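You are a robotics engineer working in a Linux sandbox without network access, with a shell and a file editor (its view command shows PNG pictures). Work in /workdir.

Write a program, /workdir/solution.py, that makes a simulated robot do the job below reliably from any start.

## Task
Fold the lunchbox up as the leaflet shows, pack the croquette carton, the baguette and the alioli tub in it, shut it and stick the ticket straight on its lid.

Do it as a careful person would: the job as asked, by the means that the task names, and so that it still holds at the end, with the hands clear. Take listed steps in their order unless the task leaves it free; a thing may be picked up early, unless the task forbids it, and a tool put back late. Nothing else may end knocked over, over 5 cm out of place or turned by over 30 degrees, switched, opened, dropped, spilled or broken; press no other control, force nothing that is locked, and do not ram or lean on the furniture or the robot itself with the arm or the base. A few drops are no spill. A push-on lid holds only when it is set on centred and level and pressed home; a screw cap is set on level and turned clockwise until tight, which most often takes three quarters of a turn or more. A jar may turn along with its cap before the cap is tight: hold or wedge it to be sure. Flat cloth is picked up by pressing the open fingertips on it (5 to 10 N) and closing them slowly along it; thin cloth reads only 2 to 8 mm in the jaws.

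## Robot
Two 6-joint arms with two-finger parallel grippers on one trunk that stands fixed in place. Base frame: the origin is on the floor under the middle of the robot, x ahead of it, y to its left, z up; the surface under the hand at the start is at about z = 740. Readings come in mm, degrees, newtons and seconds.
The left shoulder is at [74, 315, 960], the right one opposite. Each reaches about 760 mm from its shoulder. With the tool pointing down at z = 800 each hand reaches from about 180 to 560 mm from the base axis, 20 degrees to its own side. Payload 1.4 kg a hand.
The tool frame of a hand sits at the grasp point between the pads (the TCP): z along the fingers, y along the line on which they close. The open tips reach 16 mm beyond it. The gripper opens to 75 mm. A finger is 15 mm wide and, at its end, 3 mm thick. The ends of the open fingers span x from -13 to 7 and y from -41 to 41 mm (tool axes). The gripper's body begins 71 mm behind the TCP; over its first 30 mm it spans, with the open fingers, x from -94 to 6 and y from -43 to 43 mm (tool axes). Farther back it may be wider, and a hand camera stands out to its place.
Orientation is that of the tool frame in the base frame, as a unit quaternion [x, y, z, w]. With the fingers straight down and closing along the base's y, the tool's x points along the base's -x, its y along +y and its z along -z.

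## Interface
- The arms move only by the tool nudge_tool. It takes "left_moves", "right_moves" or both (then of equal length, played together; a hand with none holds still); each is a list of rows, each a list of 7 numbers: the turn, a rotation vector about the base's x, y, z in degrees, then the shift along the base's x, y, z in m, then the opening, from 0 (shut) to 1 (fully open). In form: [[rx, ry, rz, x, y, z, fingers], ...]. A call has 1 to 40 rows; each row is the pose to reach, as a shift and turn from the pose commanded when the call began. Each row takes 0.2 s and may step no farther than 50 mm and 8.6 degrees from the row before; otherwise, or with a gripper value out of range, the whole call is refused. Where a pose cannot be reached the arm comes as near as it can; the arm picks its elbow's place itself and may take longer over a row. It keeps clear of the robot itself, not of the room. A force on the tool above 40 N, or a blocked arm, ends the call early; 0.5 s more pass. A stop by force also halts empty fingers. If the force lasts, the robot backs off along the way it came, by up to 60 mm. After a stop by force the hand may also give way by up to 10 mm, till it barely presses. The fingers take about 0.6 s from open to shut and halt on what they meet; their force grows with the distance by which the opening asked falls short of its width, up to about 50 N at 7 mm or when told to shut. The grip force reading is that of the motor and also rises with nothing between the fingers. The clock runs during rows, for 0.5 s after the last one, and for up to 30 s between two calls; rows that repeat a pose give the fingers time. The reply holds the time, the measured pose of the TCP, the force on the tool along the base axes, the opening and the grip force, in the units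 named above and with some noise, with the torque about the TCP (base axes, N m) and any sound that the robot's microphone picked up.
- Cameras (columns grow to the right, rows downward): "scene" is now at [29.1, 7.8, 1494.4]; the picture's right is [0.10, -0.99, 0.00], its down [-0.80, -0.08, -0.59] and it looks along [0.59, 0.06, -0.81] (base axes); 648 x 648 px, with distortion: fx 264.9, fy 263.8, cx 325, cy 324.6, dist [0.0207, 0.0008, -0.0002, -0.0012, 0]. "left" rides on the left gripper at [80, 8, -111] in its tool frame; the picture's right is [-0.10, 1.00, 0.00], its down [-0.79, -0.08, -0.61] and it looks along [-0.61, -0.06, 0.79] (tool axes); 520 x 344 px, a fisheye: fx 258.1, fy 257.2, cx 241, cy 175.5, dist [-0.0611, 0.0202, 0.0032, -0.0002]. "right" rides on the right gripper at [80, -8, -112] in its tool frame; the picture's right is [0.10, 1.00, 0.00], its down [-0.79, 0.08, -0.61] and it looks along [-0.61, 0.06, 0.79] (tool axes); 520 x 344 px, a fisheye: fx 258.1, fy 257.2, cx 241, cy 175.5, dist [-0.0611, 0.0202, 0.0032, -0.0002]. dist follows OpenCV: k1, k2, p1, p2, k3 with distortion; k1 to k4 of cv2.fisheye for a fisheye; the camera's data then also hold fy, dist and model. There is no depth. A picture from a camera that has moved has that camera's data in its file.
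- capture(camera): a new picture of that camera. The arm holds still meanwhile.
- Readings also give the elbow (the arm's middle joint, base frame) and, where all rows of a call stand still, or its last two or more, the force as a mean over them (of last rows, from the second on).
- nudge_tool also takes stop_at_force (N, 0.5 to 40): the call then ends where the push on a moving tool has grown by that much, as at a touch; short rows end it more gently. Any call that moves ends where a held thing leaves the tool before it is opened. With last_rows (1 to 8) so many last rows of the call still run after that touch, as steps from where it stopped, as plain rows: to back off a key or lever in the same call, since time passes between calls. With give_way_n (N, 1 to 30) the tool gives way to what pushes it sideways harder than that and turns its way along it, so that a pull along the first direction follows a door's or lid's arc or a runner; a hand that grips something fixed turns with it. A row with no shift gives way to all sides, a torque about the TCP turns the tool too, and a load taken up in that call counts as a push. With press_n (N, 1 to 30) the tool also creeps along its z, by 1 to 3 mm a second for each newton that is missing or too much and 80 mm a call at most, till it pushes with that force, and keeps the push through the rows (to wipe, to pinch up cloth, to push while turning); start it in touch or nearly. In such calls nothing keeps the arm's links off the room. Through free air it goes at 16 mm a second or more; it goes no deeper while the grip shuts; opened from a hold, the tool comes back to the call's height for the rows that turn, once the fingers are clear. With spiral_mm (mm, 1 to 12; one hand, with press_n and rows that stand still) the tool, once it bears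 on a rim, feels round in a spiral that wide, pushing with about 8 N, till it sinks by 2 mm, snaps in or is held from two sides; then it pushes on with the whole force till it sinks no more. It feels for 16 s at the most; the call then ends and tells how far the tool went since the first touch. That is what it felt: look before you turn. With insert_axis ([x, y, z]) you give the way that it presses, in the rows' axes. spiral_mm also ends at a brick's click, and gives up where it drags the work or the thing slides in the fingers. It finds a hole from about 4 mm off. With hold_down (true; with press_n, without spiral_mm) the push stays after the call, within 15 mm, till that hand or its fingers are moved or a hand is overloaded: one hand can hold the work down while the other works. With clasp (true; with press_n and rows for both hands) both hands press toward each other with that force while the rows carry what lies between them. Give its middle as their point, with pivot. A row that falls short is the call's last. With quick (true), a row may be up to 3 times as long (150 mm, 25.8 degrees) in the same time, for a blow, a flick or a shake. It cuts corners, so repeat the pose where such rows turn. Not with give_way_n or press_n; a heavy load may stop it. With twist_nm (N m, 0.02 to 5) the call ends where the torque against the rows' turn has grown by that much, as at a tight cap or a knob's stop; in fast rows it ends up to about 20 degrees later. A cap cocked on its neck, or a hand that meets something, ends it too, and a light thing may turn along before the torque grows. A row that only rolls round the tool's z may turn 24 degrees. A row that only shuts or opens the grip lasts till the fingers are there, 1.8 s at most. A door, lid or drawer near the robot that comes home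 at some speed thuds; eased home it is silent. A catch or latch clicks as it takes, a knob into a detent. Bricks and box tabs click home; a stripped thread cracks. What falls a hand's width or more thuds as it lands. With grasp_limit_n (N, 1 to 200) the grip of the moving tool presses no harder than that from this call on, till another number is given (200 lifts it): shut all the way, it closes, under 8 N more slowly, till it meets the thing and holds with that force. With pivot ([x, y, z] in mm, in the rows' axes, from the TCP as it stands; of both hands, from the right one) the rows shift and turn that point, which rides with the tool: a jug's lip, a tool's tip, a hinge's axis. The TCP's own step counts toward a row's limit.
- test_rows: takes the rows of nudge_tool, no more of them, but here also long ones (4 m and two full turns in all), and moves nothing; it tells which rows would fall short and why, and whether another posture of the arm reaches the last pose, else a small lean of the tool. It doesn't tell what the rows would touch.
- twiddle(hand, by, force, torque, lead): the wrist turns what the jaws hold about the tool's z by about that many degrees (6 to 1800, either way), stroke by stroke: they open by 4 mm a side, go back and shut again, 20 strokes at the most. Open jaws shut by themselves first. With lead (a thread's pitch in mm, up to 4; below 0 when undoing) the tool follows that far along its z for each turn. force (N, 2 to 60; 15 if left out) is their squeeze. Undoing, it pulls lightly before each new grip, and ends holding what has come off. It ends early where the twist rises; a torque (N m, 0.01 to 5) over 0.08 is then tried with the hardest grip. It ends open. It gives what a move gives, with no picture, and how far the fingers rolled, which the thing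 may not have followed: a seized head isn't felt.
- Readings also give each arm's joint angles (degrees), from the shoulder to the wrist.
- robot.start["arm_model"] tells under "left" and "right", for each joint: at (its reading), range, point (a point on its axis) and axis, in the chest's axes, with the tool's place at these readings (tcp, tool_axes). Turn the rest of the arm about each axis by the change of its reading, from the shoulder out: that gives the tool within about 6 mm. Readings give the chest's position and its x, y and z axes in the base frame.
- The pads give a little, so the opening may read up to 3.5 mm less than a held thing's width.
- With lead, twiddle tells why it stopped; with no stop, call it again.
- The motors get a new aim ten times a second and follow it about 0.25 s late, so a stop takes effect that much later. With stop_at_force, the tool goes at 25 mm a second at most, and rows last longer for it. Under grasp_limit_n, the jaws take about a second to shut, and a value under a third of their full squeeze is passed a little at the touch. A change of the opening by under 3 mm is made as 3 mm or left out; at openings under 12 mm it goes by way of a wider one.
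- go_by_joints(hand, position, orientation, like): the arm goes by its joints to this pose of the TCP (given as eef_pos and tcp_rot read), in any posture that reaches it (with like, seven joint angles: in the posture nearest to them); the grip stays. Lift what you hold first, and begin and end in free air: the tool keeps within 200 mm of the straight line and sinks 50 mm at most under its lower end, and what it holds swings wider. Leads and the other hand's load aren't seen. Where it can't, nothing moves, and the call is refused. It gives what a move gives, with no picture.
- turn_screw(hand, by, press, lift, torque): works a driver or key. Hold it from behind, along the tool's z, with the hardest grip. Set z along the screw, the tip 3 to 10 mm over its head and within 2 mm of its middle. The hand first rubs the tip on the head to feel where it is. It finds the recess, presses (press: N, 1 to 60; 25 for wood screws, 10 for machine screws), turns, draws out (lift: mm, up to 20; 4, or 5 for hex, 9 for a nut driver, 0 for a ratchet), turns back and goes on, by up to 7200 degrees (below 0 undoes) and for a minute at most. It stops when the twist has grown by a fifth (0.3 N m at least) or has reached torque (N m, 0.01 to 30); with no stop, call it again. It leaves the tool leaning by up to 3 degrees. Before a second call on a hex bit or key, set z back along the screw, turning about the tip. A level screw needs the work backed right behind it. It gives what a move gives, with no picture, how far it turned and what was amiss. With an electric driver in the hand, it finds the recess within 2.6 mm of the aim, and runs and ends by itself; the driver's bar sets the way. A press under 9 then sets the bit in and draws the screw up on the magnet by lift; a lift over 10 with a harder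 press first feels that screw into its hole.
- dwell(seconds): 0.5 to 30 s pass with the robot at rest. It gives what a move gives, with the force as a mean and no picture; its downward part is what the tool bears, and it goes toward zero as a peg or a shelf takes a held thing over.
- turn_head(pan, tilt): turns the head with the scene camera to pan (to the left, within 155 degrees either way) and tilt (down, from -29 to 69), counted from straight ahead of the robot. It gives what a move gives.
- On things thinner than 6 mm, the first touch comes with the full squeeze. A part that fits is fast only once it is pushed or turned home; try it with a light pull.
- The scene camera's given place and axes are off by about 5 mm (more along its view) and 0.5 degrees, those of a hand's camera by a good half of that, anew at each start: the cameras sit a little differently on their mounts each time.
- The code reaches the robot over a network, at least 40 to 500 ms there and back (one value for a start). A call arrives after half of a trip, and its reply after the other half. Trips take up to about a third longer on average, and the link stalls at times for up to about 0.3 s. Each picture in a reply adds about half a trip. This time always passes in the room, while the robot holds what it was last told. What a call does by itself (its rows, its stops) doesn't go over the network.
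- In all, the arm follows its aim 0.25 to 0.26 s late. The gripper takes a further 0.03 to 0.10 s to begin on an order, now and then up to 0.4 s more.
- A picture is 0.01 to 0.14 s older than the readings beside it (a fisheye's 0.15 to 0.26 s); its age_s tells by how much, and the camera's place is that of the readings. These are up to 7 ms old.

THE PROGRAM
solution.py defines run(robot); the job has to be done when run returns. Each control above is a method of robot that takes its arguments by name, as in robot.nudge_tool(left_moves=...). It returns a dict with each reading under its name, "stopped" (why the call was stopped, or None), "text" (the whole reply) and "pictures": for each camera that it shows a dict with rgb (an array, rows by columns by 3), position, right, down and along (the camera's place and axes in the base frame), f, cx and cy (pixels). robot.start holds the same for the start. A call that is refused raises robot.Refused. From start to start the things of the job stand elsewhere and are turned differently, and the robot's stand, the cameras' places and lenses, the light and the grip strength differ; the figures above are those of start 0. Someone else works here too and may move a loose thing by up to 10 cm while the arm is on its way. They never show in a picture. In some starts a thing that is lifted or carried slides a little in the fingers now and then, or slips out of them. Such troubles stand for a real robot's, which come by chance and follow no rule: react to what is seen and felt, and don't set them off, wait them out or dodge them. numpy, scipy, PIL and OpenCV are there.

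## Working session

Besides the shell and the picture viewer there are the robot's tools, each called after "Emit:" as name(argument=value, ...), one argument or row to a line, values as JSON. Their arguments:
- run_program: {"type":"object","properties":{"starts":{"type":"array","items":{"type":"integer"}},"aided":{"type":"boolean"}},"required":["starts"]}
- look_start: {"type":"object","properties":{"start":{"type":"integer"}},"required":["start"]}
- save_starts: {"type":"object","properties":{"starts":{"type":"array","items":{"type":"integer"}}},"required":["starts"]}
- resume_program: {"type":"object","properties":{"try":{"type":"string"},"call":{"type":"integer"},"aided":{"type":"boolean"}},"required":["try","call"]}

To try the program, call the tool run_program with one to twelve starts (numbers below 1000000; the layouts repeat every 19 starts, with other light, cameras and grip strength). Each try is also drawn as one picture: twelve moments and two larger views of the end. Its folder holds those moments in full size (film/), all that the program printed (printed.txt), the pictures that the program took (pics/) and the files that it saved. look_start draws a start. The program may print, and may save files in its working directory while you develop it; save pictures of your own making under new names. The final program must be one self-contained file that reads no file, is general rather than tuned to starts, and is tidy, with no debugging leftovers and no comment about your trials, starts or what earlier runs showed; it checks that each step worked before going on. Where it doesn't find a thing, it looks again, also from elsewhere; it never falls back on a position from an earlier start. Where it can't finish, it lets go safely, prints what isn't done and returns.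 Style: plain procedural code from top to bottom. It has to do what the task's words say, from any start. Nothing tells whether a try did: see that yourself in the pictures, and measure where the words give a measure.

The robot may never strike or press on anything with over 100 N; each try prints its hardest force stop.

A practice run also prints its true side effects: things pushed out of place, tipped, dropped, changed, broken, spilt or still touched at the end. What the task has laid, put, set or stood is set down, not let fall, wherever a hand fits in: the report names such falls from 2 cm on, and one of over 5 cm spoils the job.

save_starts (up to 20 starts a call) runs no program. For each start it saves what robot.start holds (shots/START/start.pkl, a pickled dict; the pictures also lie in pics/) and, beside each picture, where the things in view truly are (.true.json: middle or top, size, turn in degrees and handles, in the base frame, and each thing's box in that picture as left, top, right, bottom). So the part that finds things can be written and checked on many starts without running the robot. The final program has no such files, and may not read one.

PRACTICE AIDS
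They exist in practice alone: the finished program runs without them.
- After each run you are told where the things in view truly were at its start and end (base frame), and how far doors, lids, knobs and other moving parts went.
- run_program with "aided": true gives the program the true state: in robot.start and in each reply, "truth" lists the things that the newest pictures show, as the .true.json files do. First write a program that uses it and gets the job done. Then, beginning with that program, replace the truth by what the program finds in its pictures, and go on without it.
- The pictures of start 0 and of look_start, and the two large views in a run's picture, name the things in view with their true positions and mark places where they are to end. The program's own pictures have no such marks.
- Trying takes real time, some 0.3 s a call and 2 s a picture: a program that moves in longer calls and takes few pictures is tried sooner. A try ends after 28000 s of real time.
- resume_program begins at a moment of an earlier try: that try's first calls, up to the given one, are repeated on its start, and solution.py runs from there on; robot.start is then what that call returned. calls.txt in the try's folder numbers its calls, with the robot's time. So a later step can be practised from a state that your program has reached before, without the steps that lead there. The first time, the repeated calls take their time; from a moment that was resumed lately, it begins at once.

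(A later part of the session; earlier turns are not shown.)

```bash
cd /workdir && cat src/d_tray.py
```

```text
# ---------------------------------------------------------------- folding the tray
# A crease springs back by almost half, so ears are folded right over, and walls are held until the sides lock them.

WALL_SPRING = 0.006
LATCHED_FOLDS = {"outer": 90, "top": 93, "inner": 87, "front ear": 90, "back ear": 90}


def clear_height():
    """How high the fingertips pass over the lunchbox, which may tip back once its front wall is up."""
    return 170 if fold("front") > 30 else 120


def land(hand, p, R, height=110, approach=12 * UP):
    go(hand, hover(hand, p + height * UP, R, 75), way(p + approach, R, speed=120))
    settle(hand)
    go(hand, way(p, speed=15))


def anchor(hand, u, v, swing, tilt, press):
    """Holds the lunchbox down with the fingertips."""
    R, place = held(180, swing, tilt), (u, v, 3.7 + 4 * sin(swing))
    go(hand, hover(hand, at(u, v, clear_height()), R, 10), squeeze=200)
    look()
    go(hand, way(at(*place) + 12 * UP, R, speed=120), way(at(*place), speed=20), way(force=-press * UP, rows=3))
    S["folds"].pop("base", None)
    probe("anchored", hand)


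def hold_base(hand, out=58):
    if S["anchor"] != hand:
        if S["anchor"]:
            stand_by(hand)
        if S["anchor"] or in_box(goal_pose(OTHER[hand])[0])[1] * SIDE[hand] > -75:
            stand_by(OTHER[hand])
        anchor(hand, 20, SIDE[hand] * out, 10, -SIDE[hand] * 15, 14)
        S["anchor"] = hand


def stand_by(hand, swing=10):
    if S["anchor"] == hand:
        S["anchor"] = None
    if goal_pose(hand)[0][2] < TABLE + 100:
        lift(hand, clear_height())
    go(hand, hover(hand, at(-30, SIDE[hand] * 180, 165), held(180, swing)))


def grip_card(hand):
    go(hand, way(gap=0, rows=5), squeeze=200)
    probe("gripped", hand)
    require(0.9 < gap_of(hand) < 7, "the " + hand + " hand missed the card")


def slide_spot(hand):
    """Where a fingertip slides the lunchbox. The farther out that is, the better the box turns with the hands."""
    v = SIDE[hand] * (135 if fold(hand + " outer") < 12 and fold(hand + " top") < 12 else 70)
    if max(fold("left back ear"), fold("right back ear")) > 30:
        return -10 if fold("front") < 30 else 10, v
    u = np.clip((325 - S["box"][0] + v * sin(S["box"][2])) / cos(S["box"][2]), 0, 105)
    return max(u, 80) if u > 48 else u, v


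def slide_box(x, leeway=1.0):
    """Slides the lunchbox under a fingertip of each hand until it lies about square, so far ahead."""
    def over(hand, height, force=(0, 0, 0), **options):
        return dict(hover(hand, at(*spots[hand], height), held(180, swing, -SIDE[hand] * 6), 0), force=vec(*force), **options)

    goal = vec(x, 0, 0) + S["station"]
    for _ in range(5):
        if np.all(np.abs(S["box"] - goal) < leeway * vec(10, 16, 5)):
            return
        swing = 0 if fold("back") < 10 else 14 if fold("back") < 50 else 25
        spots = {hand: slide_spot(hand) for hand in HANDS}
        if S["anchor"]:
            stand_by(OTHER[S["anchor"]])
            lift(S["anchor"], clear_height())
        move({hand: [over(hand, clear_height())] for hand in HANDS}, 200)
        look()
        move({hand: [over(hand, 14, speed=120), over(hand, 3, speed=15), over(hand, 3, -6 * UP, rows=3)] for hand in HANDS})
        S["anchor"] = None
        S["folds"].pop("base", None)
        spots = {hand: in_box(tip_pose(hand)[0])[:2] for hand in HANDS}
        start, pulls = S["box"], {}
        ways = {hand: [] for hand in HANDS}
        for k in (0.25, 0.5, 0.75, 1):
            S["box"] = start + (goal - start) * k
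            for hand in HANDS:
                pulls[hand] = 1.8 * unit(over(hand, 3)["p"] - tip_pose(hand)[0])
                ways[hand].append(over(hand, 3, pulls[hand] - 6 * UP, speed=50))
        for _ in range(3):
            move({hand: w + w[-1:] for hand, w in ways.items()})
            for hand in HANDS:
                pulls[hand] = pulls[hand] + np.clip(0.15 * (goal_pose(hand)[0] - tip_pose(hand)[0]), -2, 2) * (1, 1, 0)
                ways[hand] = [over(hand, 3, pulls[hand] - 6 * UP)]
        probe("slid", *HANDS)
        move({hand: [over(hand, 3, -5 * UP, rows=2), over(hand, 18, speed=50), over(hand, clear_height())] for hand in HANDS})
        look(leeway=120)
    require(np.all(np.abs(S["box"] - goal) < (leeway + 0.5) * vec(10, 16, 5)), "the lunchbox would not slide into place")


def find_edge(hand, w):
    """Lands beside a flat flap and slides the fingertip along the table against its edge."""
    inward = along(0, -SIDE[hand], 0)
    land(hand, w["p"] - 10 * inward, w["R"])
    push = 7 * inward - 2 * UP
    brace(OTHER[hand], goal_pose(OTHER[hand])[0], -2 * inward - (22 + S[OTHER[hand]]["force"][2]) * UP)
    go(hand, way(force=-3 * UP, rows=2), way(w["p"], force=push, speed=20), way(force=push, rows=2))
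    probe("edge", hand)


def get_under_edge(hand, w):
    """Lets the flap that was lifted by its edge spring back, and takes the fingertip down beside it again."""
    outward = along(0, SIDE[hand], 0)
    p = w["p"] + 14 * outward
    go(hand, way(goal_pose(hand)[0] + 12 * UP + 10 * outward), way(p + 50 * UP, w["R"]), way(p + 8 * UP, speed=80), way(p, speed=20))


def fingertip(hand, u, out, height, push=0.0, press=0.0, gap=75, lean=6, swing=0, finger=1, **options):
    """A way for the outer (1) or inner (-1) fingertip, so far out on the hand's own side of the box."""
    s = SIDE[hand]
    R, lever = held(180, swing, -s * lean), finger * s * gap / 2
    return way(at(u, s * out, height) - lever * R[:, 1], R, gap, along(0, -s * push, -press), lever=lever, **options)


def fold_back_ear(hand):
    def on_ear(angle, radius, push=0.0, below=0.0, speed=35, **options):
        S["folds"][hand + " back ear"] = angle
        off = 3.0 * (angle > 80)
        height = radius * sin(angle) - 2 * off * min(0, cos(angle)) - below
        return fingertip(hand, 88, 99.8 + radius * cos(angle) + off * sin(angle), height, push, speed=speed, **options)

    slide_box(325)
    go(hand, hover(hand, at(0, SIDE[hand] * 190, 150), held(180), 75))
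    anchor(OTHER[hand], 85, -SIDE[hand] * 63, 0, SIDE[hand] * 8, 18)
    if fold(hand + " back ear") < 12:
        find_edge(hand, on_ear(0, 54.7))
        go(hand, *[on_ear(angle, 56.7, push, speed=100) for angle, push in ((10, 7), (25, 7), (40, 6.5), (52, 5.5))])
        probe("lifted", hand)
    get_under_edge(hand, on_ear(17, 57, below=14))
    go(hand, *[on_ear(angle, 57, push, 14) for angle, push in ((19, 2), (26, 4), (38, 3.5), (50, 2.5), (65, 1.5), (80, 1))])
    probe("up", hand)
    go(hand, on_ear(100, 42, 0.5, gap=60, lean=12), on_ear(125, 40, 0.5, press=0.5, gap=40, lean=20),
       on_ear(150, 40, 0.5, press=2, gap=30, lean=26), on_ear(175, 40, press=7, gap=25, lean=28))
    probe("flat", hand)
    go(hand, on_ear(140, 40, gap=30, lean=24), way(on_ear(103, 90, gap=40, lean=15)["p"], speed=100))
    S["folds"][hand + " back ear"] = 92
    lift(OTHER[hand])
    look(hand + " back ear", leeway=120)


def on_back_ear(hand, angle, press=0.0, moment=0.0, **options):
    """A way for the hand that holds its back ear, with the back wall at that angle."""
    S["folds"]["back"] = angle
    p = at(61.5 + 33 * cos(angle) - 30 * sin(angle), SIDE[hand] * 99.3, 1.5 + 33 * sin(angle) + 30 * cos(angle))
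    return way(p, held(180, angle - S[hand]["lag"]), None, -press * UP, along(0, -moment, 0), **options)


def grip_back_ear(hand, lag):
    S[hand]["lag"] = lag
    w = on_back_ear(hand, fold("back"), speed=60)
    go(hand, hover(hand, w["p"] - 90 * w["R"][:, 2], w["R"], 45), way(w["p"] - 40 * w["R"][:, 2], w["R"]))
    settle(hand)
    go(hand, w)
    grip_card(hand)


def spring(angle):
    """The moment with which a wall's crease resists while it is first folded that far."""
    return WALL_SPRING * (angle - max(0.36 * angle, 0.55 * (angle - 8)))


def raise_back_wall(hand, top, press=3.0):
    angles = np.linspace(fold("back"), top, 2 + int(abs(top - fold("back")) / 8))[1:]
    go(hand, *[on_back_ear(hand, angle, press, spring(angle), speed=70) for angle in angles])
    S["folds"].pop("base", None)
    probe("raised", hand)


def leave_back_ear(hand):
    go(hand, way(gap=30, rows=3), way(goal_pose(hand)[0] + along(-20, 0, 45)), hover(hand, at(-35, SIDE[hand] * 150, 170), held(180, 25)))


def lower_back_wall(hand):
    """Eases the back wall down to where it rests; let go from higher up, the lid would tip the box back."""
    go(hand, *[on_back_ear(hand, angle, 2, WALL_SPRING * (angle - 40), speed=70) for angle in np.arange(38, fold("back"), 11)[::-1]])
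    leave_back_ear(hand)
    look("back")


def crease_back_wall():
    slide_box(325)
    stand_by("left", 25)
    grip_back_ear("right", 4)
    raise_back_wall("right", 58)
    grip_back_ear("left", 36)
    S["box"] = vec(400, 0, 0) + S["station"]
    move({hand: [on_back_ear(hand, 58, 2, 0.1, speed=70)] for hand in HANDS})
    probe("carried", "left")
    leave_back_ear("right")
    raise_back_wall("left", 90)
    lower_back_wall("left")


def pinch_front_wall():
    """One left fingertip stands by the crease, the other presses on the wall's edge, and the hand tips over the first."""
    def standing(tilt, width, gap=None, **options):
        turn = swing * max(0, tilt - 10) / (top - 10)
        R = held(90, turn, -tilt)
        return way(foot - width / 2 * R[:, 1] + 4 * sin(turn) * UP, R, gap, -19 * UP, lever=width / 2, **options)

    rest = fold("front")
    inset, flat = 7 + 63 * (1 - cos(rest)), rest < 5
    foot = at(inset - 61.5, 84, 3)
    start, top, swing = (-1.5, 24, 0) if flat else (0.5, 38, 10 if rest < 15 else 24)
    w = standing(start, 75, rows=4)
    land("left", w["p"], w["R"], min(110, goal_pose("left")[0][2] - TABLE), along(7 - inset, 0, 12 + 63 * sin(rest)))
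    go("left", w)
    go("left", standing(start, 70 if rest < 30 else 60, 0, rows=6), squeeze=12 if flat else 8)
    probe("pinched", "left")
    require(gap_of("left") > (50 if rest < 30 else 8), "the fingers missed the front wall's edge")
    width, (p, R) = gap_of("left") + 2, tip_pose("left")
    foot[:2] += 0.7 * (p + width / 2 * R[:, 1] - foot)[:2]
    tilts = [tilt for tilt in (-0.5, 0.5, 1.5, 3, 5, 7.5, *np.arange(11, top, 4.5), top) if flat or tilt >= 5]
    for low, high, squeeze in ((-5, 13, 12 if flat else 8), (13, 25, 8), (25, 90, 6)):
        ways = [standing(tilt, min(gap_of("left") + 2, width - inset * (1 - cos(tilt + rest + 8) / cos(rest + 8))))
                for tilt in tilts if low < tilt <= high]
        if ways:
            go("left", *ways, squeeze=squeeze)
            probe("tipped", "left")
    if rest > 30 or rest > 15 and gap_of("left") < 48:
        go("left", standing(top, 12, rows=5), squeeze=12)
        for squeeze in (18, 26, 34):
            if squeeze == 18 or gap_of("left") > 10:
                go("left", standing(top + 3, 12, rows=4), squeeze=squeeze)
        probe("over", "left")
        go("left", standing(30, 40, 40, speed=60), standing(8, 65, 65, speed=60), squeeze=200)
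        S["folds"]["front"] = 70
    elif gap_of("left") > (48 if rest > 15 else 54):
        S["folds"]["front"] = 8 if flat else 20 if rest < 15 else 36
    relax("left")
    p = tip_pose("left")[0]
    go("left", way(p + 3 * UP, gap=75, rows=3), way(p + along(-3, 0, 27), held(90, 5, 10), speed=80),
       way(above(p, 45 + 45 * sin(fold("front")))), squeeze=200)


def crease_front_wall():
    """Raises the front wall pinch by pinch, until the closing fingers can fold it right over."""
    for _ in range(8):
        slide_box(400, 1.6)
        if fold("front") > 30:
            hold_base("right", 80)
        else:
            stand_by("right")
        pinch_front_wall()
        rest = fold("front")
        look(*["front"] * int(rest > 30))
        if rest < 30:
            S["folds"]["front"] = rest
        if fold("front") > 60:
            return


def fold_front_ear(hand):
    s = SIDE[hand]
    R = held(180 - 80 * s, 10)

    def on_ear(angle, radius, gap, behind=20):
        S["folds"][hand + " front ear"] = max(0, angle)
        wall = -61.5 - 60 * cos(fold("front")) * np.interp(angle, (10, 120), (1, 0.2))
        p = at(wall + radius * sin(angle) - 8 * cos(angle) - gap / 2, s * (99.8 + radius * cos(angle) + behind),
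               np.interp(angle, (20, 80), (63 * sin(fold("front")) - 15, 45)))
        return way(p, R, gap, 1.5 * along(cos(angle), -s * sin(angle), 0), speed=45)

    slide_box(368, 1.6)
    hold_base(OTHER[hand])
    p = on_ear(-25, 30, 0)["p"]
    go(hand, hover(hand, p + 82 * UP, R, 0), way(p + 37 * UP, R))
    settle(hand)
    go(hand, way(p, speed=60), on_ear(10, 30, 0), on_ear(35, 30, 22), on_ear(60, 30, 40),
       on_ear(90, 30, 48, 17), on_ear(120, 30, 48, 12), on_ear(140, 38, 44, 6))
    probe("swept", hand)
    p = at(-60, s * 72, 45)
    go(hand, way(p + along(6, 0, 0), gap=26, rows=2), way(p, gap=0, rows=5), squeeze=25)
    probe("clamped", hand)
    S["folds"][hand + " front ear"] = 88
    go(hand, way(p + along(8, 0, 0), gap=38, rows=3), way(p + along(10, s * 10, 35), speed=80),
       way(p + along(10, s * 60, 70), held(180 - 50 * s, 10)), squeeze=200)
    look(hand + " front ear", "front")


def on_side(hand, outer, curl, length, push=0.0, press=0.0, u=0, below=0.0, speed=45, **options):
    """A way for a fingertip so far along the inner wall, which is curled by so much against the outer wall."""
    S["folds"].update({hand + " outer": outer, hand + " top": curl / 2, hand + " inner": curl / 2})
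    lengths, angles = vec(63.1, 6.8, length, 1.5), outer + vec(0, curl / 2, curl, curl - 90)
    return fingertip(hand, u, 103.2 + lengths @ cos(angles), 1.5 + lengths @ sin(angles) - below, push, press, speed=speed, **options)


def crease_side(hand):
    def on_wall(*place, **options):
        return on_side(hand, *place, u=-4, **options)

    slide_box(368, 2)
    hold_base(OTHER[hand])
    go(hand, hover(hand, at(-4, SIDE[hand] * 210, 140), held(180), 75))
    if fold(hand + " outer") + curl_of(hand) < 14:
        find_edge(hand, on_wall(0, 0, 59.2))
        go(hand, *[on_wall(outer, curl, 60, push + S["attempt"] % 4) for outer, curl, push in (
            (2, 8, 7), (4, 18, 7.5), (6, 30, 7.5), (8, 40, 7), (9, 50, 6), (10, 58, 5))])
        probe("lifted", hand)
        brace(OTHER[hand], at(0, 0, 0))
    get_under_edge(hand, on_wall(0, 17, 61.2, below=15))
    go(hand, *[on_wall(outer, curl, 61.2, push, below=15, lean=lean) for outer, curl, push, lean in (
        (0, 20, 2, 6), (1, 30, 3.5, 8), (5, 42, 3.5, 12), (12, 48, 3.5, 16), (22, 50, 3, 16), (35, 50, 3, 12), (50, 46, 2.5, 6))])
    probe("up", hand)
    go(hand, on_wall(64, 44, 45, 2), on_wall(76, 44, 42, 2))
    probe("up", hand)
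    go(hand, on_wall(55, 30, 50, speed=100), on_wall(38, 20, 61, speed=100), way(on_wall(38, 20, 61)["p"] + along(0, SIDE[hand] * 10, 50)))
    look(hand + " outer", hand + " top")


def hold_walls():
    """The right hand stands the back wall up; the left palm presses the front ear down, and its fingers clamp both left ears."""
    def on_front_ear(angle, press=0.0, height=0.0, **options):
        S["folds"]["front"] = angle
        R, wall = held(180, 51), turned(S["box"][2]) @ rot([0, angle - 90, 0])
        palm, force = R @ (PALM - TIP), wall @ vec(0.2 * press, 0, -press)
        return way(at(-61.5, 99.8, 1.5 + height) + wall @ vec(18, 0, 60) - palm, R, None, force, cross(palm, force) / 1000, **options)

    slide_box(372, 2)
    stand_by("right", 30)
    stand_by("left", 30)
    look("back", "front")
    for _ in range(2):
        if fold("back") - fold("base") < 28:
            S["folds"]["back"] = max(0, fold("back") - fold("base"))
            grip_back_ear("right", fold("back") - 4)
            raise_back_wall("right", 48)
            lower_back_wall("right")
    grip_back_ear("right", 36)
    raise_back_wall("right", 89, 6)
    w = on_front_ear(fold("front"), height=10)
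    go("left", hover("left", w["p"] + along(-20, 0, 95), w["R"], 30), way(w["p"] + along(-10, 0, 55), w["R"]))
    look("front")
    rest = fold("front")
    w = on_front_ear(rest, height=10, speed=60)
    settle("left")
    go("left", w)
    settle("left")
    go("left", on_front_ear(rest, 3, speed=15), *[on_front_ear(angle, 7, speed=12) for angle in np.linspace(rest, 90, 4)],
       on_front_ear(90, 7, rows=3))
    go("left", dict(on_front_ear(90, 7, rows=5), gap=0), squeeze=200)
    probe("tight", "left")
    require(0.9 < gap_of("left") < 7, "the left hand missed the ears")
    S["box"] = vec(398 + S["station"][0], 0, 0)
    move({"left": [on_front_ear(90, 1, speed=40), on_front_ear(90, 5, rows=3)], "right": [on_back_ear("right", 89, 1, speed=40)]})
    probe("carried", *HANDS)
    leave_back_ear("right")


def astride_side(hand, outer, curl, length, push, press, gap, lean=0, **options):
    swing = np.interp(curl, (140, 165), (42, 48))
    return on_side(hand, outer, curl, length, push, press, 20, gap=gap, lean=lean, swing=swing, finger=-1, **options)


# The stages of rolling a side: outer fold, curl, the fingertip's place on the inner wall, push, press, gap and lean.
ROLL = [(55, 20, 28, 1, 0, 0, 18), (72, 28, 30, 1.5, 0, 0, 14), (88, 40, 32, 2, 1, 20, 8), (90, 65, 33, 1, 2, 45, 3),
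        (90, 90, 34, 0, 3, 60, 0), (90, 115, 35, 0, 4, 54, 0), (90, 140, 36, 0, 4, 38, 0), (90, 150, 44, 0, 3, 36, 0),
        (90, 158, 52, 0, 3, 32, 0)]


def roll_side(hand):
    """Stands the outer wall up and rolls the inner wall over the ears."""
    look(hand + " outer", hand + " top", hand + " inner")
    outer, curl = fold(hand + " outer"), curl_of(hand)
    w = astride_side(hand, outer, curl, 26, 0, 0, 0, 18)
    p = w["p"] + along(0, SIDE[hand] * 42, 0)
    go(hand, hover(hand, p + 70 * UP, w["R"], 0), way(p, w["R"], speed=100))
    settle(hand)
    for outer, least, *rest in ROLL:
        follow(hand, astride_side(hand, outer, max(curl, least), *rest))
        probe("roll %d" % least, hand)


def latched(hand):
    return fold(hand + " outer") > 74 and curl_of(hand) > 145


def latch_side(hand):
    """Squeezes the rolled side flat, presses it down with the palm until its tabs click home, and tells whether it holds."""
    def pressing(press, gap):
        return way(gap=gap, force=-press * UP, torque=cross(w["R"] @ (PALM - TIP), -press * UP) / 1000, rows=4)

    w, clicks = dict(astride_side(hand, 90, 180, 48, 0, 1, 10, rows=3), gap=0), S["clicks"]
    go(hand, *[astride_side(hand, 90, curl, 50, 0, 2, gap, rows=2) for curl, gap in ((164, 26), (170, 20), (175, 15), (180, 10))],
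       squeeze=200)
    for _ in range(4):
        go(hand, w, way(force=-UP, rows=2))
        probe("squeezed", hand)
        if gap_of(hand) < 11:
            break
        go(hand, pressing(3, gap_of(hand) + 4))
    flat = 5 < gap_of(hand) < 14
    if flat:
        go(hand, dict(pressing(4, 0), p=w["p"] - 4 * UP), pressing(14, 0), squeeze=8)
    probe("pressed", hand)
    for press in (16, 20, 24):
        if flat and (press == 16 or S["clicks"] == clicks):
            go(hand, pressing(press, 0), pressing(press, 13))
            probe("eased", hand)
            go(hand, dict(pressing(12, 13), rows=1), pressing(12, 0), pressing(press, 0), squeeze=22)
            probe("pressed", hand)
    relax(hand)
    go(hand, way(gap=30, rows=3), way(w["p"] + along(-25, 0, 75)), squeeze=200)
    clicked = S["clicks"] >= clicks + 2
    look(hand + " outer", *[hand + " inner"] * int(not clicked))
    if clicked or not latched(hand):
        return latched(hand)
    p = at(-12, SIDE[hand] * 97.5, 68)
    go(hand, way(p + 20 * UP, held(180, 22), 0), way(p + 5 * UP))
    settle(hand)
    go(hand, way(p, speed=15), way(force=-12 * UP, rows=2), way(force=-28 * UP, rows=4))
    probe("tip press", hand)
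    go(hand, way(rows=3), way(p + along(-15, 0, 40), held(180, 25)))
    look(hand + " outer")
    return latched(hand)


def let_go(hand, gap, *shifts):
    relax(hand)
    p = tip_pose(hand)[0]
    go(hand, way(gap=gap, rows=3), *[way(p + along(*shift), speed=100) for shift in shifts], squeeze=200)


def hold_right_side():
    p = at(-5, -99.8, 30)
    go("right", hover("right", p + along(-10, 0, 70), held(180, 30), 38), way(p, speed=60), way(gap=0, rows=4),
       way(force=-6 * UP, rows=2), squeeze=30)


def close_side(hand):
    """Rolls and latches a side, up to three times while the other hand keeps its hold."""
    for _ in range(3):
        roll_side(hand)
        if latch_side(hand):
            final = {hand + " " + name: angle for name, angle in LATCHED_FOLDS.items()}
            S["folds"].update(final, base=0, front=89, back=89)
            S["locked"] += [*final, "base", "front", "back"]
            return
        print("the " + hand + " side sprang open")
        stand_by(hand, 30)


def close_right_side():
    hold_walls()
    close_side("right")


def close_left_side():
    hold_right_side()
    if goal_pose("left")[0][2] < TABLE + 60:
        let_go("left", 30, (-15, 0, 40), (-25, 0, 100))
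    stand_by("left", 30)
    close_side("left")
    let_go("right", 38, (-10, 0, 80))
    move({hand: [hover(hand, at(-60, SIDE[hand] * 200, 200), held(180, 20))] for hand in HANDS})
    look()
```

```bash
cd /workdir && python3 tmp/lg.py '106_start126' 3,12 40; python3 tmp/lg.py '106_start133' 14 40; python3 tmp/lg.py '106_start134' 14 50
```

```text
## 106_start126
===== 3 make room #62
things e0 #64 s1.57 s1.09 s1.10 s1.09 bag[575,178,0] err[-3,-2,2] z15 t0 cro[388,225,-77] err[-1,-2,-1] z16 t0 ali[523,249,0] err[-4,-2,0] z22 t0 tic[549,-417,-29] err[2,0,-1] z75 t0
station #64 [-3,0,0] [np.float64(-0.6717724584948428), np.float64(-3.8097596730788723)] |
things e1 #65 s1.09 s1.57 s1.09 bag[575,178,0] err[-3,-2,1] z15 t0 cro[388,225,-77] err[-1,-2,-1] z16 t0 ali[523,249,0] err[-4,-2,0] z22 t0
spot e2 #68 l0.83 cro[388,225,-77] err[-1,-2,-1] z16 t0
spot e3 #71 l0.70 cro[388,225,-77] err[-1,-2,-1] z16 t0
nearing #71 l [154,258,56]e[-1,2,0] r1F[1,0,2] g 75.0 |
spot e4 #76 l0.64 cro[388,225,-77] err[-1,-2,-1] z16 t0
nearing #76 l [153,252,39]e[-2,-1,0] r0F[1,0,2] g 75.0 |
spot e5 #81 l0.60 cro[388,225,-77] err[-1,-2,-1] z16 t0
nearing #81 l [154,249,22]e[-1,0,0] r0F[0,0,2] g 75.0 |
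gripped #87 l [155,249,23]e[0,0,1] r0F[0,1,0] g 51.5 7.9 |
lifted #88 l [158,253,77]e[3,-1,0] r1F[0,0,-2] g 51.5 |
above #93 l [324,424,76]e[-2,0,-1] r0F[-1,0,-3] g 51.5 |
down #96 l [325,424,24]e[-1,0,1] r0F[0,0,0] g 51.5 |
left #98 l [316,429,133]e[5,0,3] r1F[-1,0,-2] g 57.4 |
things e6 #100 s1.57 s1.09 s1.10 bag[575,178,0] err[-3,-2,2] z15 t0 cro[496,438,0] err[-2,-3,0] z16 t0 ali[523,249,0] err[-4,-2,0] z22 t0
things e7 #101 s1.57 s1.09 s1.10 bag[575,178,0] err[-3,-2,2] z15 t0 cro[496,438,0] err[-2,-3,0] z16 t0 ali[523,249,0] err[-4,-2,0] z22 t0
spot e8 #104 l1.72 bag[579,181,-1] err[1,1,0] z15 t0
spot e9 #107 l1.68 bag[579,181,-1] err[1,1,0] z15 t0
nearing #107 l [316,157,36]e[-4,2,-5] r1F[-1,1,1] g 75.0 |
spot e10 #114 l1.66 bag[579,181,-1] err[1,1,0] z15 t0
nearing #114 l [323,154,24]e[-1,0,-1] r0F[-7,3,0] g 75.0 |
spot e11 #117 l1.63 bag[580,182,-1] err[2,2,1] z15 t0
nearing #117 l [327,152,6]e[1,-1,-1] r0F[-5,2,0] g 75.0 |
gripped #125 l [324,154,5]e[-3,1,-2] r0F[-5,2,0] g 37.4 6.9 |
lifted #126 l [322,153,66]e[0,-2,4] r1F[-1,0,-2] g 37.4 |
above #128 l [200,526,63]e[0,1,1] r1F[1,2,1] g 37.2 |
down #131 l [201,525,9]e[1,0,0] r1F[0,0,0] g 37.2 |
left #133 l [194,532,131]e[10,3,1] r2F[0,0,-2] g 43.1 |
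things e12 #135 s1.60 s1.09 s1.10 bag[351,496,4] err[-3,-6,2] z15 t0 cro[496,438,0] err[-2,-3,0] z16 t0 ali[523,249,0] err[-4,-2,0] z22 t0
===== 12 close the right side #405
look e35 #412 [374,0,1] moved [-1,1,0] q0.90 | ERR [-1,0,0] right inner+7 left inner+9 right top-9 left top-9 left front ear+10 right back ear+6 back29 front71 LBE84 LI11 LO34 LT17 RI11 RO35 RT17
!! close the right side: a place is out of reach
guess #425 0.10489164 0.929305912596401 | [1,0,0] LBE81 LFE80 LI3 LT26 RBE81 RI4 RT26 back. front.
survey e36 #425 [375,0,1] q0.93 | ERR [-1,0,0] right inner+9 left inner+7 right top-11 left top-8 back28 front71 LI10 LT17 RI12 RT15
look e37 #431 [374,0,1] moved [-1,0,0] q0.92 | ERR [-2,0,0] right inner+9 left inner+8 right top-10 left top-8
!! close the right side: a place is out of reach
guess #444 0.105463445 0.9115734720416124 | [1,0,0] LI3 LT26 RI4 RT26 back. front.
survey e38 #444 [375,0,1] moved [1,0,0] q0.91 | ERR [-1,0,0] right inner+8 left inner+7 right top-10 left top-8 left front ear+4 right front ear+3 back28 front71 LFE84 LI10 LT18 RI12 RT16
look e39 #450 [374,0,1] moved [-1,0,0] q0.92 | ERR [-2,0,0] right inner+9 left inner+7 right top-10 left top-8 left front ear+4 right front ear+3
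!! close the right side: a place is out of reach
guess #463 0.10625405 0.9190600522193212 | [1,0,0] LFE80 LI3 LT26 RI4 RT26 back. front.
survey e40 #463 [375,0,1] moved [1,0,0] q0.92 | ERR [-1,0,0] right inner+10 left inner+7 right top-11 left top-8 left front ear+6 right front ear+3 back28 front71 LFE86 LI10 LT18 RI13 RT15
look e41 #469 [374,0,1] moved [-1,0,0] q0.91 | ERR [-2,0,0] right inner+10 left inner+7 right top-11 left top-8 right front ear+3 left front ear+6
!! close the right side: a place is out of reach
guess #482 0.104923494 0.917098445595855 | [1,0,0] LFE80 LI3 LT26 RI4 RT26 back. front.
survey e42 #482 [375,0,1] moved [1,0,0] q0.92 | ERR [-1,0,0] right inner+9 left inner+7 right top-11 left top-8 right front ear+3 left front ear+6 back28 front71 LFE86 LI10 LT18 RI13 RT15
look e43 #488 [374,0,1] moved [-1,0,0] q0.92 | ERR [-2,0,0] right inner+10 left inner+7 right top-11 left top-7 left front ear+6 right front ear+3
!! close the right side: a place is out of reach
guess #501 0.10626098 0.9226804123711341 | [1,-1,0] LFE80 LI3 LT26 RI4 RT26 back. front.
survey e44 #501 [375,0,1] moved [1,1,0] q0.92 | ERR [-1,1,0] right inner+9 left inner+7 right top-11 left top-7 left front ear+6 back28 front71 LFE86 LI10 LT19 RI13 RT15
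look e45 #507 [374,0,1] moved [-1,0,0] q0.92 | ERR [-1,0,0] right inner+10 left inner+7 right top-11 left top-7 left front ear+6
!! close the right side: a place is out of reach
guess #520 0.10563051 0.9194805194805195 | [1,0,0] LFE80 LI3 LT26 RI4 RT26 back. front.
survey e46 #520 [375,0,1] moved [1,0,0] q0.92 | ERR [-1,0,0] right inner+9 left inner+6 right top-10 left top-7 left front ear+4 right front ear+3 back28 front71 LFE84 LI9 LT19 RI12 RT16
look e47 #526 [374,0,1] moved [-1,0,0] q0.92 | ERR [-2,0,0] right inner+9 left inner+7 right top-10 left top-6 left front ear+4 right front ear+3
!! close the right side: a place is out of reach
guess #539 0.10588752 0.9036458333333334 | [1,0,0] LFE80 LI3 LT26 RI4 RT26 back. front.
survey e48 #539 [375,0,1] moved [1,0,0] q0.90 | ERR [-1,0,0] right inner+8 left inner+6 right top-10 left top-7 right front ear+3 back28 front71 LI9 LT19 RI12 RT16
look e49 #545 [374,0,1] moved [-1,0,0] q0.93 | ERR [-2,0,0] right inner+9 left inner+6 right top-10 left top-6 right front ear+3
!! close the right side: a place is out of reach
!! Not done: close the right side, close the left side, pack the baguette, pack the croquette carton, pack the alioli tub, fold the lid's flaps, crease the lid, shut the lid, stick the ticket on, press the lid home
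## 106_start133
===== 14 pack the baguette #515
match #516 s bag 0.21 [421,6,93]
things e36 #518 s1.33 s1.08 s1.09 bag[670,385,-50] err[-2,-3,1] z15 t0 cro[350,499,0] err[0,-1,0] z16 t0 ali[491,413,0] err[-1,-2,0] z22 t0
things e37 #519 s1.09 s1.33 s1.08 bag[669,386,-50] err[-4,-2,0] z15 t0 cro[350,499,0] err[0,-1,0] z16 t0 ali[491,413,0] err[-1,-2,0] z22 t0
spot e38 #522 l1.10 ali[492,413,0] err[0,-2,0] z22 t0
spot e39 #525 l1.09 ali[492,412,0] err[0,-3,0] z22 t0
nearing #525 l [85,410,63]e[0,1,-2] r0F[0,1,2] g 75.0 |
spot e40 #532 l1.08 ali[492,412,0] err[0,-3,0] z22 t0
nearing #532 l [87,409,47]e[-1,0,-2] r0F[1,1,1] g 75.0 |
spot e41 #539 l1.07 ali[491,413,0] err[-1,-2,0] z22 t0
nearing #539 l [92,411,30]e[0,1,-1] r0F[-5,-1,0] g 75.0 |
gripped #545 l [90,410,31]e[-2,0,0] r0F[-2,0,-1] g 53.2 7.2 |
lifted #546 l [89,409,85]e[2,1,0] r1F[-1,-1,-1] g 53.2 |
above #551 l [100,497,85]e[1,0,-1] r0F[6,3,-1] g 53.2 |
down #554 l [100,498,33]e[1,0,1] r0F[1,1,0] g 53.2 |
left #556 l [90,499,132]e[6,1,2] r2F[1,0,-2] g 59.4 |
things e42 #558 s1.34 s1.09 s1.09 bag[669,386,-50] err[-4,-2,1] z15 t0 cro[350,499,0] err[0,-1,0] z16 t0 ali[503,501,0] err[-1,-2,0] z22 t0
spot e43 #561 l1.23 bag[675,386,-48] err[2,-2,2] z15 t0
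on top #567 l [293,389,25]e[-2,-1,0] r0F[-2,0,4] g 22.1 |
dragged #568 l [33,385,10]e[-18,-6,-15] r4F[2,1,-1] g 22.1 |
things e44 #571 s1.63 s1.09 s1.09 bag[407,369,-82] err[-2,-2,-2] z15 t0 cro[350,499,0] err[0,-1,0] z16 t0 ali[503,501,0] err[-1,-2,0] z22 t0
spot e45 #574 l1.65 bag[410,369,-81] err[1,-2,0] z15 t0
spot e46 #577 l1.62 bag[410,369,-81] err[1,-2,0] z15 t0
nearing #577 l [9,371,42]e[1,1,0] r0F[0,1,2] g 75.0 |
spot e47 #581 l1.62 bag[409,369,-81] err[0,-2,0] z15 t0
nearing #581 l [9,367,25]e[0,0,0] r0F[0,1,2] g 75.0 |
spot e48 #584 l1.61 bag[409,369,-81] err[0,-2,0] z15 t0
nearing #584 l [8,362,7]e[-1,-1,0] r0F[1,0,2] g 75.0 |
gripped #592 l [8,364,7]e[-1,0,0] r0F[0,1,1] g 37.5 5.9 |
lifted #593 l [10,369,62]e[3,0,0] r1F[0,0,-2] g 37.5 |
look e49 #599 [396,4,-1] q0.86 | ERR [0,-1,0] LI87 LT93 RI87 RT93
>> #600 stopped in row 12 (left hand): the held thing left the tool; the commanded pose is now the measured one
!! pack the baguette: something slipped out of the fingers
guess #618 0.111979745 0.9312762973352033 |
survey e50 #618 [396,4,-1] q0.93 | ERR [0,0,0]
things e51 #620 s1.44 s1.09 s1.09 bag[391,7,-90] err[3,0,-3] z14 t143 cro[350,499,0] err[0,-1,0] z16 t0 ali[503,501,0] err[-1,-2,0] z22 t0
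look e52 #624 [396,4,-1] q0.92 | ERR [0,-1,0]
nearing #626 l [-13,9,44]e[-4,1,-1] r1F[0,0,0] g 54.9 | [0,1,0]
nearing #631 l [-9,5,29]e[-2,-1,0] r0F[-2,3,1] g 54.9 | [0,1,0]
nearing #634 l [-5,1,11]e[0,0,0] r0F[-3,3,2] g 54.9 | [0,1,0]
## 106_start134
===== 14 pack the baguette #550
match #551 s bag 0.20 [422,-26,98]
things e43 #553 s1.58 s1.09 s1.08 bag[352,499,3] err[1,-4,1] z15 t0 cro[645,236,85] err[1,-2,-1] z16 t0 ali[497,434,0] err[0,-3,0] z22 t0
spot e44 #556 l1.71 bag[353,502,2] err[2,0,0] z15 t0
spot e45 #559 l1.69 bag[352,503,1] err[1,0,0] z15 t0
nearing #559 l [-48,505,41]e[0,0,0] r0F[1,0,2] g 74.5 | [-1,0,0]
spot e46 #562 l1.67 bag[352,502,1] err[1,0,-1] z15 t0
nearing #562 l [-45,505,25]e[0,0,0] r0F[0,0,1] g 74.5 | [-1,0,0]
spot e47 #565 l1.64 bag[353,502,1] err[2,0,0] z15 t0
nearing #565 l [-42,504,5]e[0,-1,-2] r0F[-1,0,1] g 74.5 | [-1,0,0]
gripped #571 l [-42,505,8]e[-1,0,0] r0F[0,0,0] g 38.1 3.2 | [-1,0,0]
lifted #572 l [-44,507,62]e[3,3,0] r1F[-1,0,-2] g 38.1 | [-1,0,0]
look e48 #578 [401,-2,0] moved [-1,0,0] q0.89 | ERR [0,1,0] LI87 LT93 RI87 RT93
>> #579 stopped in row 10 (left hand): the held thing left the tool; the commanded pose is now the measured one
!! pack the baguette: something slipped out of the fingers
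guess #597 0.12014272 0.921015514809591 |
survey e49 #597 [401,-2,1] q0.92 | ERR [0,0,0]
things e50 #599 s1.32 s1.09 s1.08 bag[385,-21,-80] err[4,2,-2] z14 t143 cro[645,236,85] err[1,-2,-1] z16 t0 ali[497,434,0] err[0,-3,0] z22 t0
look e51 #603 [401,-2,1] q0.93 | ERR [0,0,0]
nearing #605 l [-3,-24,60]e[12,-11,15] r4F[0,0,2] g 54.9 |
!! pack the baguette: the hand met something on its way to the baguette
guess #618 0.116350465 0.9536516853932584 | [0,-1,0]
survey e52 #618 [408,-4,4] moved [8,-2,4] q0.95 | ERR [0,1,0]
things e53 #620 s1.29 s1.09 s1.08 bag[394,-25,-76] err[4,1,-2] z14 t143 cro[645,236,85] err[1,-2,-1] z16 t0 ali[497,434,0] err[0,-3,0] z22 t0
look e54 #624 [409,-4,4] q0.94 | ERR [0,0,0]
nearing #626 l [-4,-23,58]e[10,-10,13] r3F[0,1,2] g 55.0 | lid-2 LI. LT. RI. RT.
!! pack the baguette: the hand met something on its way to the baguette
guess #639 0.11224232 0.9499304589707928 | [0,-1,0]
survey e55 #639 [416,-6,8] moved [8,-2,4] q0.95 | ERR [0,1,0] LI87 LT93 RI87 RT93 lid.
things e56 #641 s1.31 s1.09 s1.08 bag[403,-28,-73] err[5,2,-3] z14 t143 cro[645,236,85] err[1,-2,-1] z16 t0 ali[497,434,0] err[0,-3,0] z22 t0
look e57 #645 [416,-6,8] q0.94 | ERR [0,1,0]
nearing #647 l [-6,-22,57]e[8,-8,12] r3F[0,-1,3] g 55.0 | lid-2 LI. LT. RI. RT.
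!! pack the baguette: the hand met something on its way to the baguette
guess #660 0.11166776 0.9325681492109039 | [0,-1,0]
survey e58 #660 [423,-7,11] moved [6,-1,3] q0.93 | ERR [0,1,0] LI87 LT93 RI87 RT93 lid.
things e59 #662 s1.29 s1.09 s1.08 bag[411,-31,-70] err[5,1,-3] z14 t143 cro[645,236,85] err[1,-2,-1] z16 t0 ali[497,434,0] err[0,-3,0] z22 t0
look e60 #666 [423,-8,11] q0.93 | ERR [0,1,0]
nearing #668 l [-15,-18,48]e[0,-3,3] r1F[0,0,2] g 55.0 | [0,-1,0] lid-2 LI. LT. RI. RT.
nearing #673 l [-18,-17,27]e[-3,1,-2] r1F[-2,2,2] g 55.0 | [4,-2,2]
nearing #678 l [-17,-23,11]e[-1,0,0] r0F[-3,6,1] g 55.0 | [4,-3,3]
gripped #682 l [-15,-23,12]e[1,-1,1] r0F[-1,0,1] g 35.9 6.3 | [4,-3,4]
lifted #683 l [-17,201,110]e[-2,1,0] r2F[3,0,-1] g 35.9 | [5,-3,4]
above #686 l [27,513,111]e[0,1,1] r1F[-1,0,-2] g 35.8 | [5,-3,4]
down #692 l [29,513,9]e[2,1,1] r1F[-1,0,0] g 35.5 | [5,-3,4]
left #694 l [20,518,133]e[9,3,3] r2F[0,-1,-1] g 41.5 | [5,-3,4]
things e61 #696 s1.56 s1.09 s1.09 bag[357,498,3] err[2,0,-1] z11 t143 cro[645,236,85] err[1,-2,-1] z16 t0 ali[497,434,0] err[0,-3,0] z22 t0
spot e62 #699 l1.67 bag[358,500,3] err[3,2,0] z11 t143
spot e63 #702 l1.66 bag[357,501,4] err[2,4,0] z11 t143
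nearing #702 l [27,512,41]e[0,1,0] r0F[0,0,2] g 75.0 | [5,-3,4]
spot e64 #706 l1.65 bag[357,501,3] err[2,4,0] z11 t143
```

```bash
cd /workdir && cat src/f_lid.py src/g_ticket.py
```

```text
# ---------------------------------------------------------------- the lid

def lid_lean():
    """How far the lid leans forward from upright."""
    return fold("back") + fold("lid") - 90


def beside_lid(hand, out, forward, gap, **options):
    """A way for a hand that comes from the side, with its front fingertip so far ahead of the lid."""
    height, swing = {"left": (110, 74), "right": (132, 56)}[hand]
    u = 62 - (height - 64.5) * sin(lid_lean()) - forward + gap / 2
    return way(at(u, SIDE[hand] * out, height), held(180 - 90 * SIDE[hand], swing), gap, **options)


def come_beside_lid(hand, w):
    if norm(goal_pose(hand)[0] - w["p"]) > 75:
        go(hand, *travel(hand, w["p"] + 40 * UP, held(180 - 90 * SIDE[hand], 35), w["gap"]), squeeze=200)
    go(hand, w)


def clamp_lid():
    """Holds the lid upright in the left hand, across its left wing."""
    come_beside_lid("left", beside_lid("left", 175, 20, 40))
    look("lid")
    wing = 54 * sin(fold("left wing"))
    go("left", beside_lid("left", 165, 20 + wing, 40 + wing))
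    settle("left")
    go("left", beside_lid("left", 79, 20 + wing, 40 + wing, speed=70))
    S["folds"].update({"lid": 90 - fold("back"), "left wing": 0})
    go("left", beside_lid("left", 79, 20, 40))
    settle("left")
    grip_card("left")


def leave_lid(hand):
    relax(hand)
    out = abs(in_box(tip_pose(hand)[0])[1])
    go(hand, beside_lid(hand, out, 18, 30, rows=2), beside_lid(hand, out, 64, 75, rows=4))
    probe("opened", hand)
    go(hand, beside_lid(hand, 110, 64, 75, speed=60), beside_lid(hand, 175, 50, 75, speed=100))


def fold_wing(hand):
    def on_wing(angle, radius, gap, push):
        S["folds"][hand + " wing"] = angle
        return beside_lid(hand, 91.7 + radius * cos(angle) + 2 * sin(angle), radius * sin(angle) - 2 * cos(angle), gap,
                          force=-push * along(cos(angle), SIDE[hand] * sin(angle), 0), lever=-SIDE[hand] * gap / 2, speed=45)

    come_beside_lid(hand, beside_lid(hand, 175, -22, 0))
    go(hand, beside_lid(hand, 122, -22, 0, speed=80))
    settle(hand)
    for place in ((0, 30, 0, 0.5), (25, 31, 0, 2), (50, 32, 18, 2.5), (75, 33, 44, 2.5), (100, 34, 46, 2.5),
                  (125, 35, 38, 2.5), (155, 36, 18.5, 1.2)):
        follow(hand, on_wing(*place), braced=True, limit=2.5)
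        probe("wing %d" % place[0], hand)
    brace(OTHER[hand], at(0, 0, 0))
    S["folds"][hand + " wing"] = 85
    leave_lid(hand)
    look(hand + " wing")


def crease_wing(hand):
    for _ in range(3):
        fold_wing(hand)
        if fold(hand + " wing") > 78:
            return


def on_tuck(knee, angle, radius, gap=0.0, lean=None, push=0.0, press=0.0, moment=0.0, rows=1):
    """A way for the right hand's upper fingertip on the outside of the tuck flap, whose crease is at u = knee."""
    S["folds"]["tuck"] = angle
    lean = angle if lean is None else lean
    p = at(knee - radius * sin(angle) - gap / 2 * cos(lean), 10, 184.5 + radius * cos(angle) - gap / 2 * sin(lean))
    force = along(-push * cos(angle), 0, -push * sin(angle) - press)
    return way(p, held(270, 42, -lean), gap, force, along(0, -moment, 0), -gap / 2, 60, rows)


def crease_tuck():
    """Folds the tuck flap while the left hand holds the lid, and ends with the flap in the right hand."""
    p, R = tip_pose("left")
    p, normal = in_box(p), R[:, 1] @ turned(S["box"][2])
    knee = p[0] - normal[1:] @ (vec(10, 184.5) - p[1:]) / normal[0]
    rest = min(fold("tuck"), 70)
    w = on_tuck(knee, rest, 17)
    go("right", way(at(45, -190, 215), held(270, 45), 45), way(w["p"] + along(0, -100, 20), w["R"]), way(w["p"], speed=80))
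    settle("right")
    grip_card("right")
    brace("left", w["p"], torque=along(0, 0.15, 0))
    go("right", *[on_tuck(knee, angle, 17, moment=0.27) for angle in (15, 40, 62, 80) if angle > rest])
    probe("rolled", "right")
    brace("left", w["p"])
    go("right", on_tuck(knee, 45, 20, 0, 50), on_tuck(knee, 40, 30, 30, 60), on_tuck(knee, 45, 41, 30, 70))
    for angle, push in ((70, 3.5), (95, 6), (115, 6), (132, 6)):
        follow("right", on_tuck(knee, angle, 41, 30, 76, push), limit=2.5, braced=True)
        probe("push %d" % angle, "right")
    brace("left", w["p"])
    go("right", on_tuck(knee, 125, 41, 30, 76, 2), on_tuck(knee, 95, 41, 36, 76), on_tuck(knee, 85, 24, 40, 77),
       on_tuck(knee, 79, 22, rows=4), on_tuck(knee, 79, 22, press=9, rows=2))
    probe("handle", "right")


def refold_wings():
    """Folds each wing farther while the other hand holds the front wall; a folded wing leaves no room to clamp the lid."""
    for hand, side in SIDE.items():
        go(hand, *travel(hand, at(-68, side * 150, 150), held(180 - 90 * side, 52), 34), way(at(-68, side * 70, 78)), squeeze=200)
        go(hand, way(at(-63, side * 64, 50), speed=50), way(gap=0, rows=4), way(force=-2 * UP, rows=2), squeeze=30)
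        probe("holding", hand)
        crease_wing(OTHER[hand])
        let_go(hand, 34, (-6, side * 6, 30), (-6, side * 100, 100))


def crease_lid_flaps():
    if fold("left wing") > 40:
        refold_wings()
        return
    clamp_lid()
    crease_wing("right")
    crease_tuck()
    leave_lid("left")
    crease_wing("left")
    relax("right")
    p = tip_pose("right")[0] - 8 * UP
    go("right", way(p, held(270, 42, -72), 41, rows=4), way(p + along(-55, -30, 0), held(270, 42, -66), speed=80))
    S["folds"]["tuck"] = 79
    look("lid", "tuck", "left wing", "right wing")


def on_knee(lean, press, clear=0.0, speed=50, rows=1):
    """A way for the back of the right hand's lower finger on the crease between lid and tuck flap."""
    S["folds"]["lid"] = lean
    p = at(80 - 121 * sin(lean), 0, 63.5 + 120 * cos(lean) + clear + np.interp(lean, (73, 90), (0, 5)))
    return way(p, held(270, 42, -52), 0, along(-0.44 * press * max(0, 1 - lean / 25), 0, -press), speed=speed, rows=rows)


def crease_lid():
    """Swings the lid down and lets it spring back. If it was caught before, the wings are first folded farther."""
    if S["attempt"] and lid_lean() < 22:
        refold_wings()
        park("left")
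    start = lid_lean()
    w = on_knee(start, 0, 25, 120)
    go("right", *travel("right", above(at(-30, -40, 0), 245), w["R"], 0, 100), w, on_knee(start, 0, 8))
    settle("right")
    go("right", on_knee(start, 0, speed=20), on_knee(start, 5, rows=2))
    for lean, press in ((12, 5), (25, 4.5), (40, 4), (49, 3.5), (64, 3), (81, 3.5)):
        if lean > start:
            follow("right", on_knee(lean, press), limit=2, stride=20)
            probe("lid %d" % lean, "right")
            require((tip_pose("right")[0] - goal_pose("right")[0])[2] < 22, "the lid is caught")
    go("right", on_knee(60, 0.5), on_knee(45, 0, 20))
    look("lid")


def astride_knee(lean, tuck, radius=42.0, gap=None, tilt=None):
    """A way for the right hand with one fingertip on the tuck flap and the other on the lid."""
    S["folds"].update(lid=lean, tuck=tuck)
    knee = vec(62 - 120 * sin(lean), -5, 64.5 + 120 * cos(lean))
    off_lid, off_flap = (vec(cos(angle), 0, sin(angle)) for angle in (lean, lean + tuck))
    tip = knee + radius * vec(-sin(lean + tuck), 0, cos(lean + tuck)) + 1.5 * off_flap
    tilt = max(0, lean + tuck / 2 - 90) if tilt is None else tilt
    gap = gap or (1.5 + (knee - tip) @ off_lid) / cos(lean - tilt)
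    force = -max(0, lean - 45) / 10 * off_lid - max(0, tuck - 87) / 12 * off_flap
    return way(at(*tip + gap / 2 * vec(cos(tilt), 0, sin(tilt))), held(270, 18, -tilt), gap, along(*force), speed=50)


def on_lid(lean, press, rows=1):
    """A way for the right hand's back fingertip on the outside of the lid."""
    S["folds"].update(lid=lean, tuck=90)
    p = at(62 - 95 * sin(lean) + 2 * cos(lean) - 33 * cos(20), -5, 64.5 + 95 * cos(lean) + 2 * sin(lean) - 33 * sin(20))
    return way(p, held(270, 15, -20), 66, -press * UP, lever=-33, speed=45, rows=rows)


def watch_lid():
    """Looks at the lid from low down on both sides, after it has had time to creep open."""
    move({hand: [*travel(hand, at(-10, SIDE[hand] * 150, 170), held(180 - 75 * SIDE[hand], 35), 75),
                 way(at(-10, SIDE[hand] * 130, 135), held(180 - 75 * SIDE[hand], 52))] for hand in HANDS})
    take(S["robot"].dwell(seconds=8))
    look("lid")


def come_onto_lid(w):
    go("right", *travel("right", w["p"] + along(-15, 0, 50), w["R"], 70, 120), way(w["p"] + along(-8, 0, 25)))
    settle("right")
    go("right", w)
    probe("astride", "right")


def back_box():
    """Sets the left fingers against the back wall, so that the lunchbox cannot slide away."""
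    R = held(110, 48, -35)
    go("left", *travel("left", at(85, 170, 130), R, 0), hover("left", at(92, 10, 85), R, speed=150), squeeze=200)
    go("left", way(at(84, 10, 50), R, speed=80), way(at(67, 10, 50), speed=25))
    settle("left")
    probe("backed", "left")


def tuck_in():
    """Steers the tuck flap in behind the front wall."""
    back_box()
    start = lid_lean()
    come_onto_lid(astride_knee(start, 80, gap=70, tilt=start - 32))
    for place in ((start + 2, 100), (max(start + 3, 54), 112), (59, 113), (64, 110, 38), (70, 104, 31)):
        follow("right", astride_knee(*place), limit=2, braced=True)
        probe("lid %d" % place[0], "right", "left")
    brace("left", at(0, 0, 0))
    for lean in (73, 81):
        follow("right", on_lid(lean, 3), limit=3)
        probe("lid %d" % lean, "right")


def shut_lid():
    """Presses the lid home, after tucking its flap in unless that is in already."""
    if lid_lean() < 68:
        tuck_in()
    else:
        park("left")
        come_onto_lid(on_lid(lid_lean(), 0))
    follow("right", on_lid(89, 3), limit=3)
    probe("lid 89", "right")
    go("right", on_lid(90, 8), on_lid(90, 8, 3), on_lid(90, 15), on_lid(90, 15, 3))
    probe("pressed", "right")
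    go("right", on_lid(90, 3, 3), way(rows=4), way(goal_pose("right")[0] + 30 * UP, speed=30), way(at(0, -60, 180), held(250, 35)))
    if goal_pose("left")[0][2] < TABLE + 100:
        go("left", way(at(84, 10, 62), speed=50), hover("left", at(80, 60, 130)))
    watch_lid()


# ---------------------------------------------------------------- the ticket

# How far a ticket that is held straight seems turned as it droops from the slanting fingers.
DROOP_TURN = -2


def at_ticket_end(back=0.0, height=0.0, lean=57, **options):
    """A way for the right hand to the end of the ticket that stands out from the feeder."""
    yaw = S["things"]["ticket"][2]
    R = attitude(yaw + 90, -22, lean)
    return way(above(S["things"]["ticket"], 75 + height) + turned(yaw) @ vec(-26, 0, 0) - back * R[:, 2], R, **options)


def take_ticket():
    find_things("ticket")
    require(norm((S["things"]["ticket"] - S["box"])[:2]) > 130, "the ticket is no longer on its feeder")
    w = at_ticket_end(30, 90, 25)
    go("right", *travel("right", w["p"], w["R"], 44), at_ticket_end(35, 20, 50), squeeze=200)
    spot("right", "ticket")
    for w in (at_ticket_end(25, 0, 52, speed=80), at_ticket_end(speed=40)):
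        go("right", w)
        settle("right")
    go("right", way(gap=0, rows=5))
    probe("gripped", "right")
    S["right"]["load"] = "ticket"
    go("right", at_ticket_end(0, 20, speed=30), at_ticket_end(-5, 38, speed=30), at_ticket_end(-5, 80, speed=30))
    probe("peeled", "right")


def dab(u, press):
    p = at(u, -20, 66.5)
    go("left", way(p + 22 * UP, held(90, 30), 18, speed=80), way(p + 5 * UP, speed=50), way(p, speed=20),
       way(force=-press * UP, rows=3), way(force=-press * UP, rows=3))
    probe("dab", "left")


def end_dab():
    go("left", way(rows=2), way(goal_pose("left")[0] + 20 * UP, speed=40))


def ticket_in_hand():
    """How far the ticket that droops from the right hand lies to the side of the fingertips, and how far it is turned."""
    view, p, level = snap("scene"), tip_pose("right")[0], rot(along(0, -34, 0))
    if find_thing(view, "ticket", S["things"]["ticket"], 20, 15)[0] > 1:
        S["right"]["load"] = None
        raise Trouble("the ticket did not come off the feeder")
    view["pose"] = (p + level @ (view["pose"][0] - p), level @ view["pose"][1])
    score, place = find_thing(view, "ticket", vec(*(p + along(20, 0, 0))[:2], S["box"][2]), 16, 25, p[2] - TABLE - 75)
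    aside, turn = (above(place, 0) - p) @ turned(place[2])[:, 1], place[2] - S["box"][2] - DROOP_TURN
    return (aside, turn if abs(turn) > 3.5 else 0) if score > 0.7 else (0, 0)


def stick_ticket():
    if not S["right"]["load"]:
        take_ticket()
    go("left", *travel("left", at(5, 120, 190), held(100, 50), 75), squeeze=200)
    go("right", way(at(-15, -20, 160), held(90, -22, 57), speed=120))
    look()
    aside, turn = ticket_in_hand()
    v = -20 - aside
    for height, u in ((130, -18), (112, -18), (100, -18), (90, -20), (80, -22), (73, -23)):
        go("right", way(at(u, v, height), held(90 - turn, -22, 57), speed=30))
        settle("right")
        probe("lower", "right")
    go("left", way(at(22, 10, 130), held(90, 30), 22))
    dab(22, 5)
    S["right"]["load"] = None
    go("right", way(goal_pose("right")[0] + along(2, 0, 6), gap=15, rows=3), way(at(-32, v, 79), speed=25),
       way(at(-50, v - 10, 79), speed=25))
    probe("back", "right")
    go("right", way(at(-45, -170, 150), held(130, -10, 30)))
    for u in (2, -18, -24):
        end_dab()
        dab(u, 6)
    end_dab()
    go("left", way(at(0, 30, 130)))
    watch_lid()


def is_stuck():
    score, place = find_thing(snap("scene"), "ticket", S["box"], 60, 30, -10)
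    return score > 1 and abs(place[2] - S["box"][2]) < 10
```

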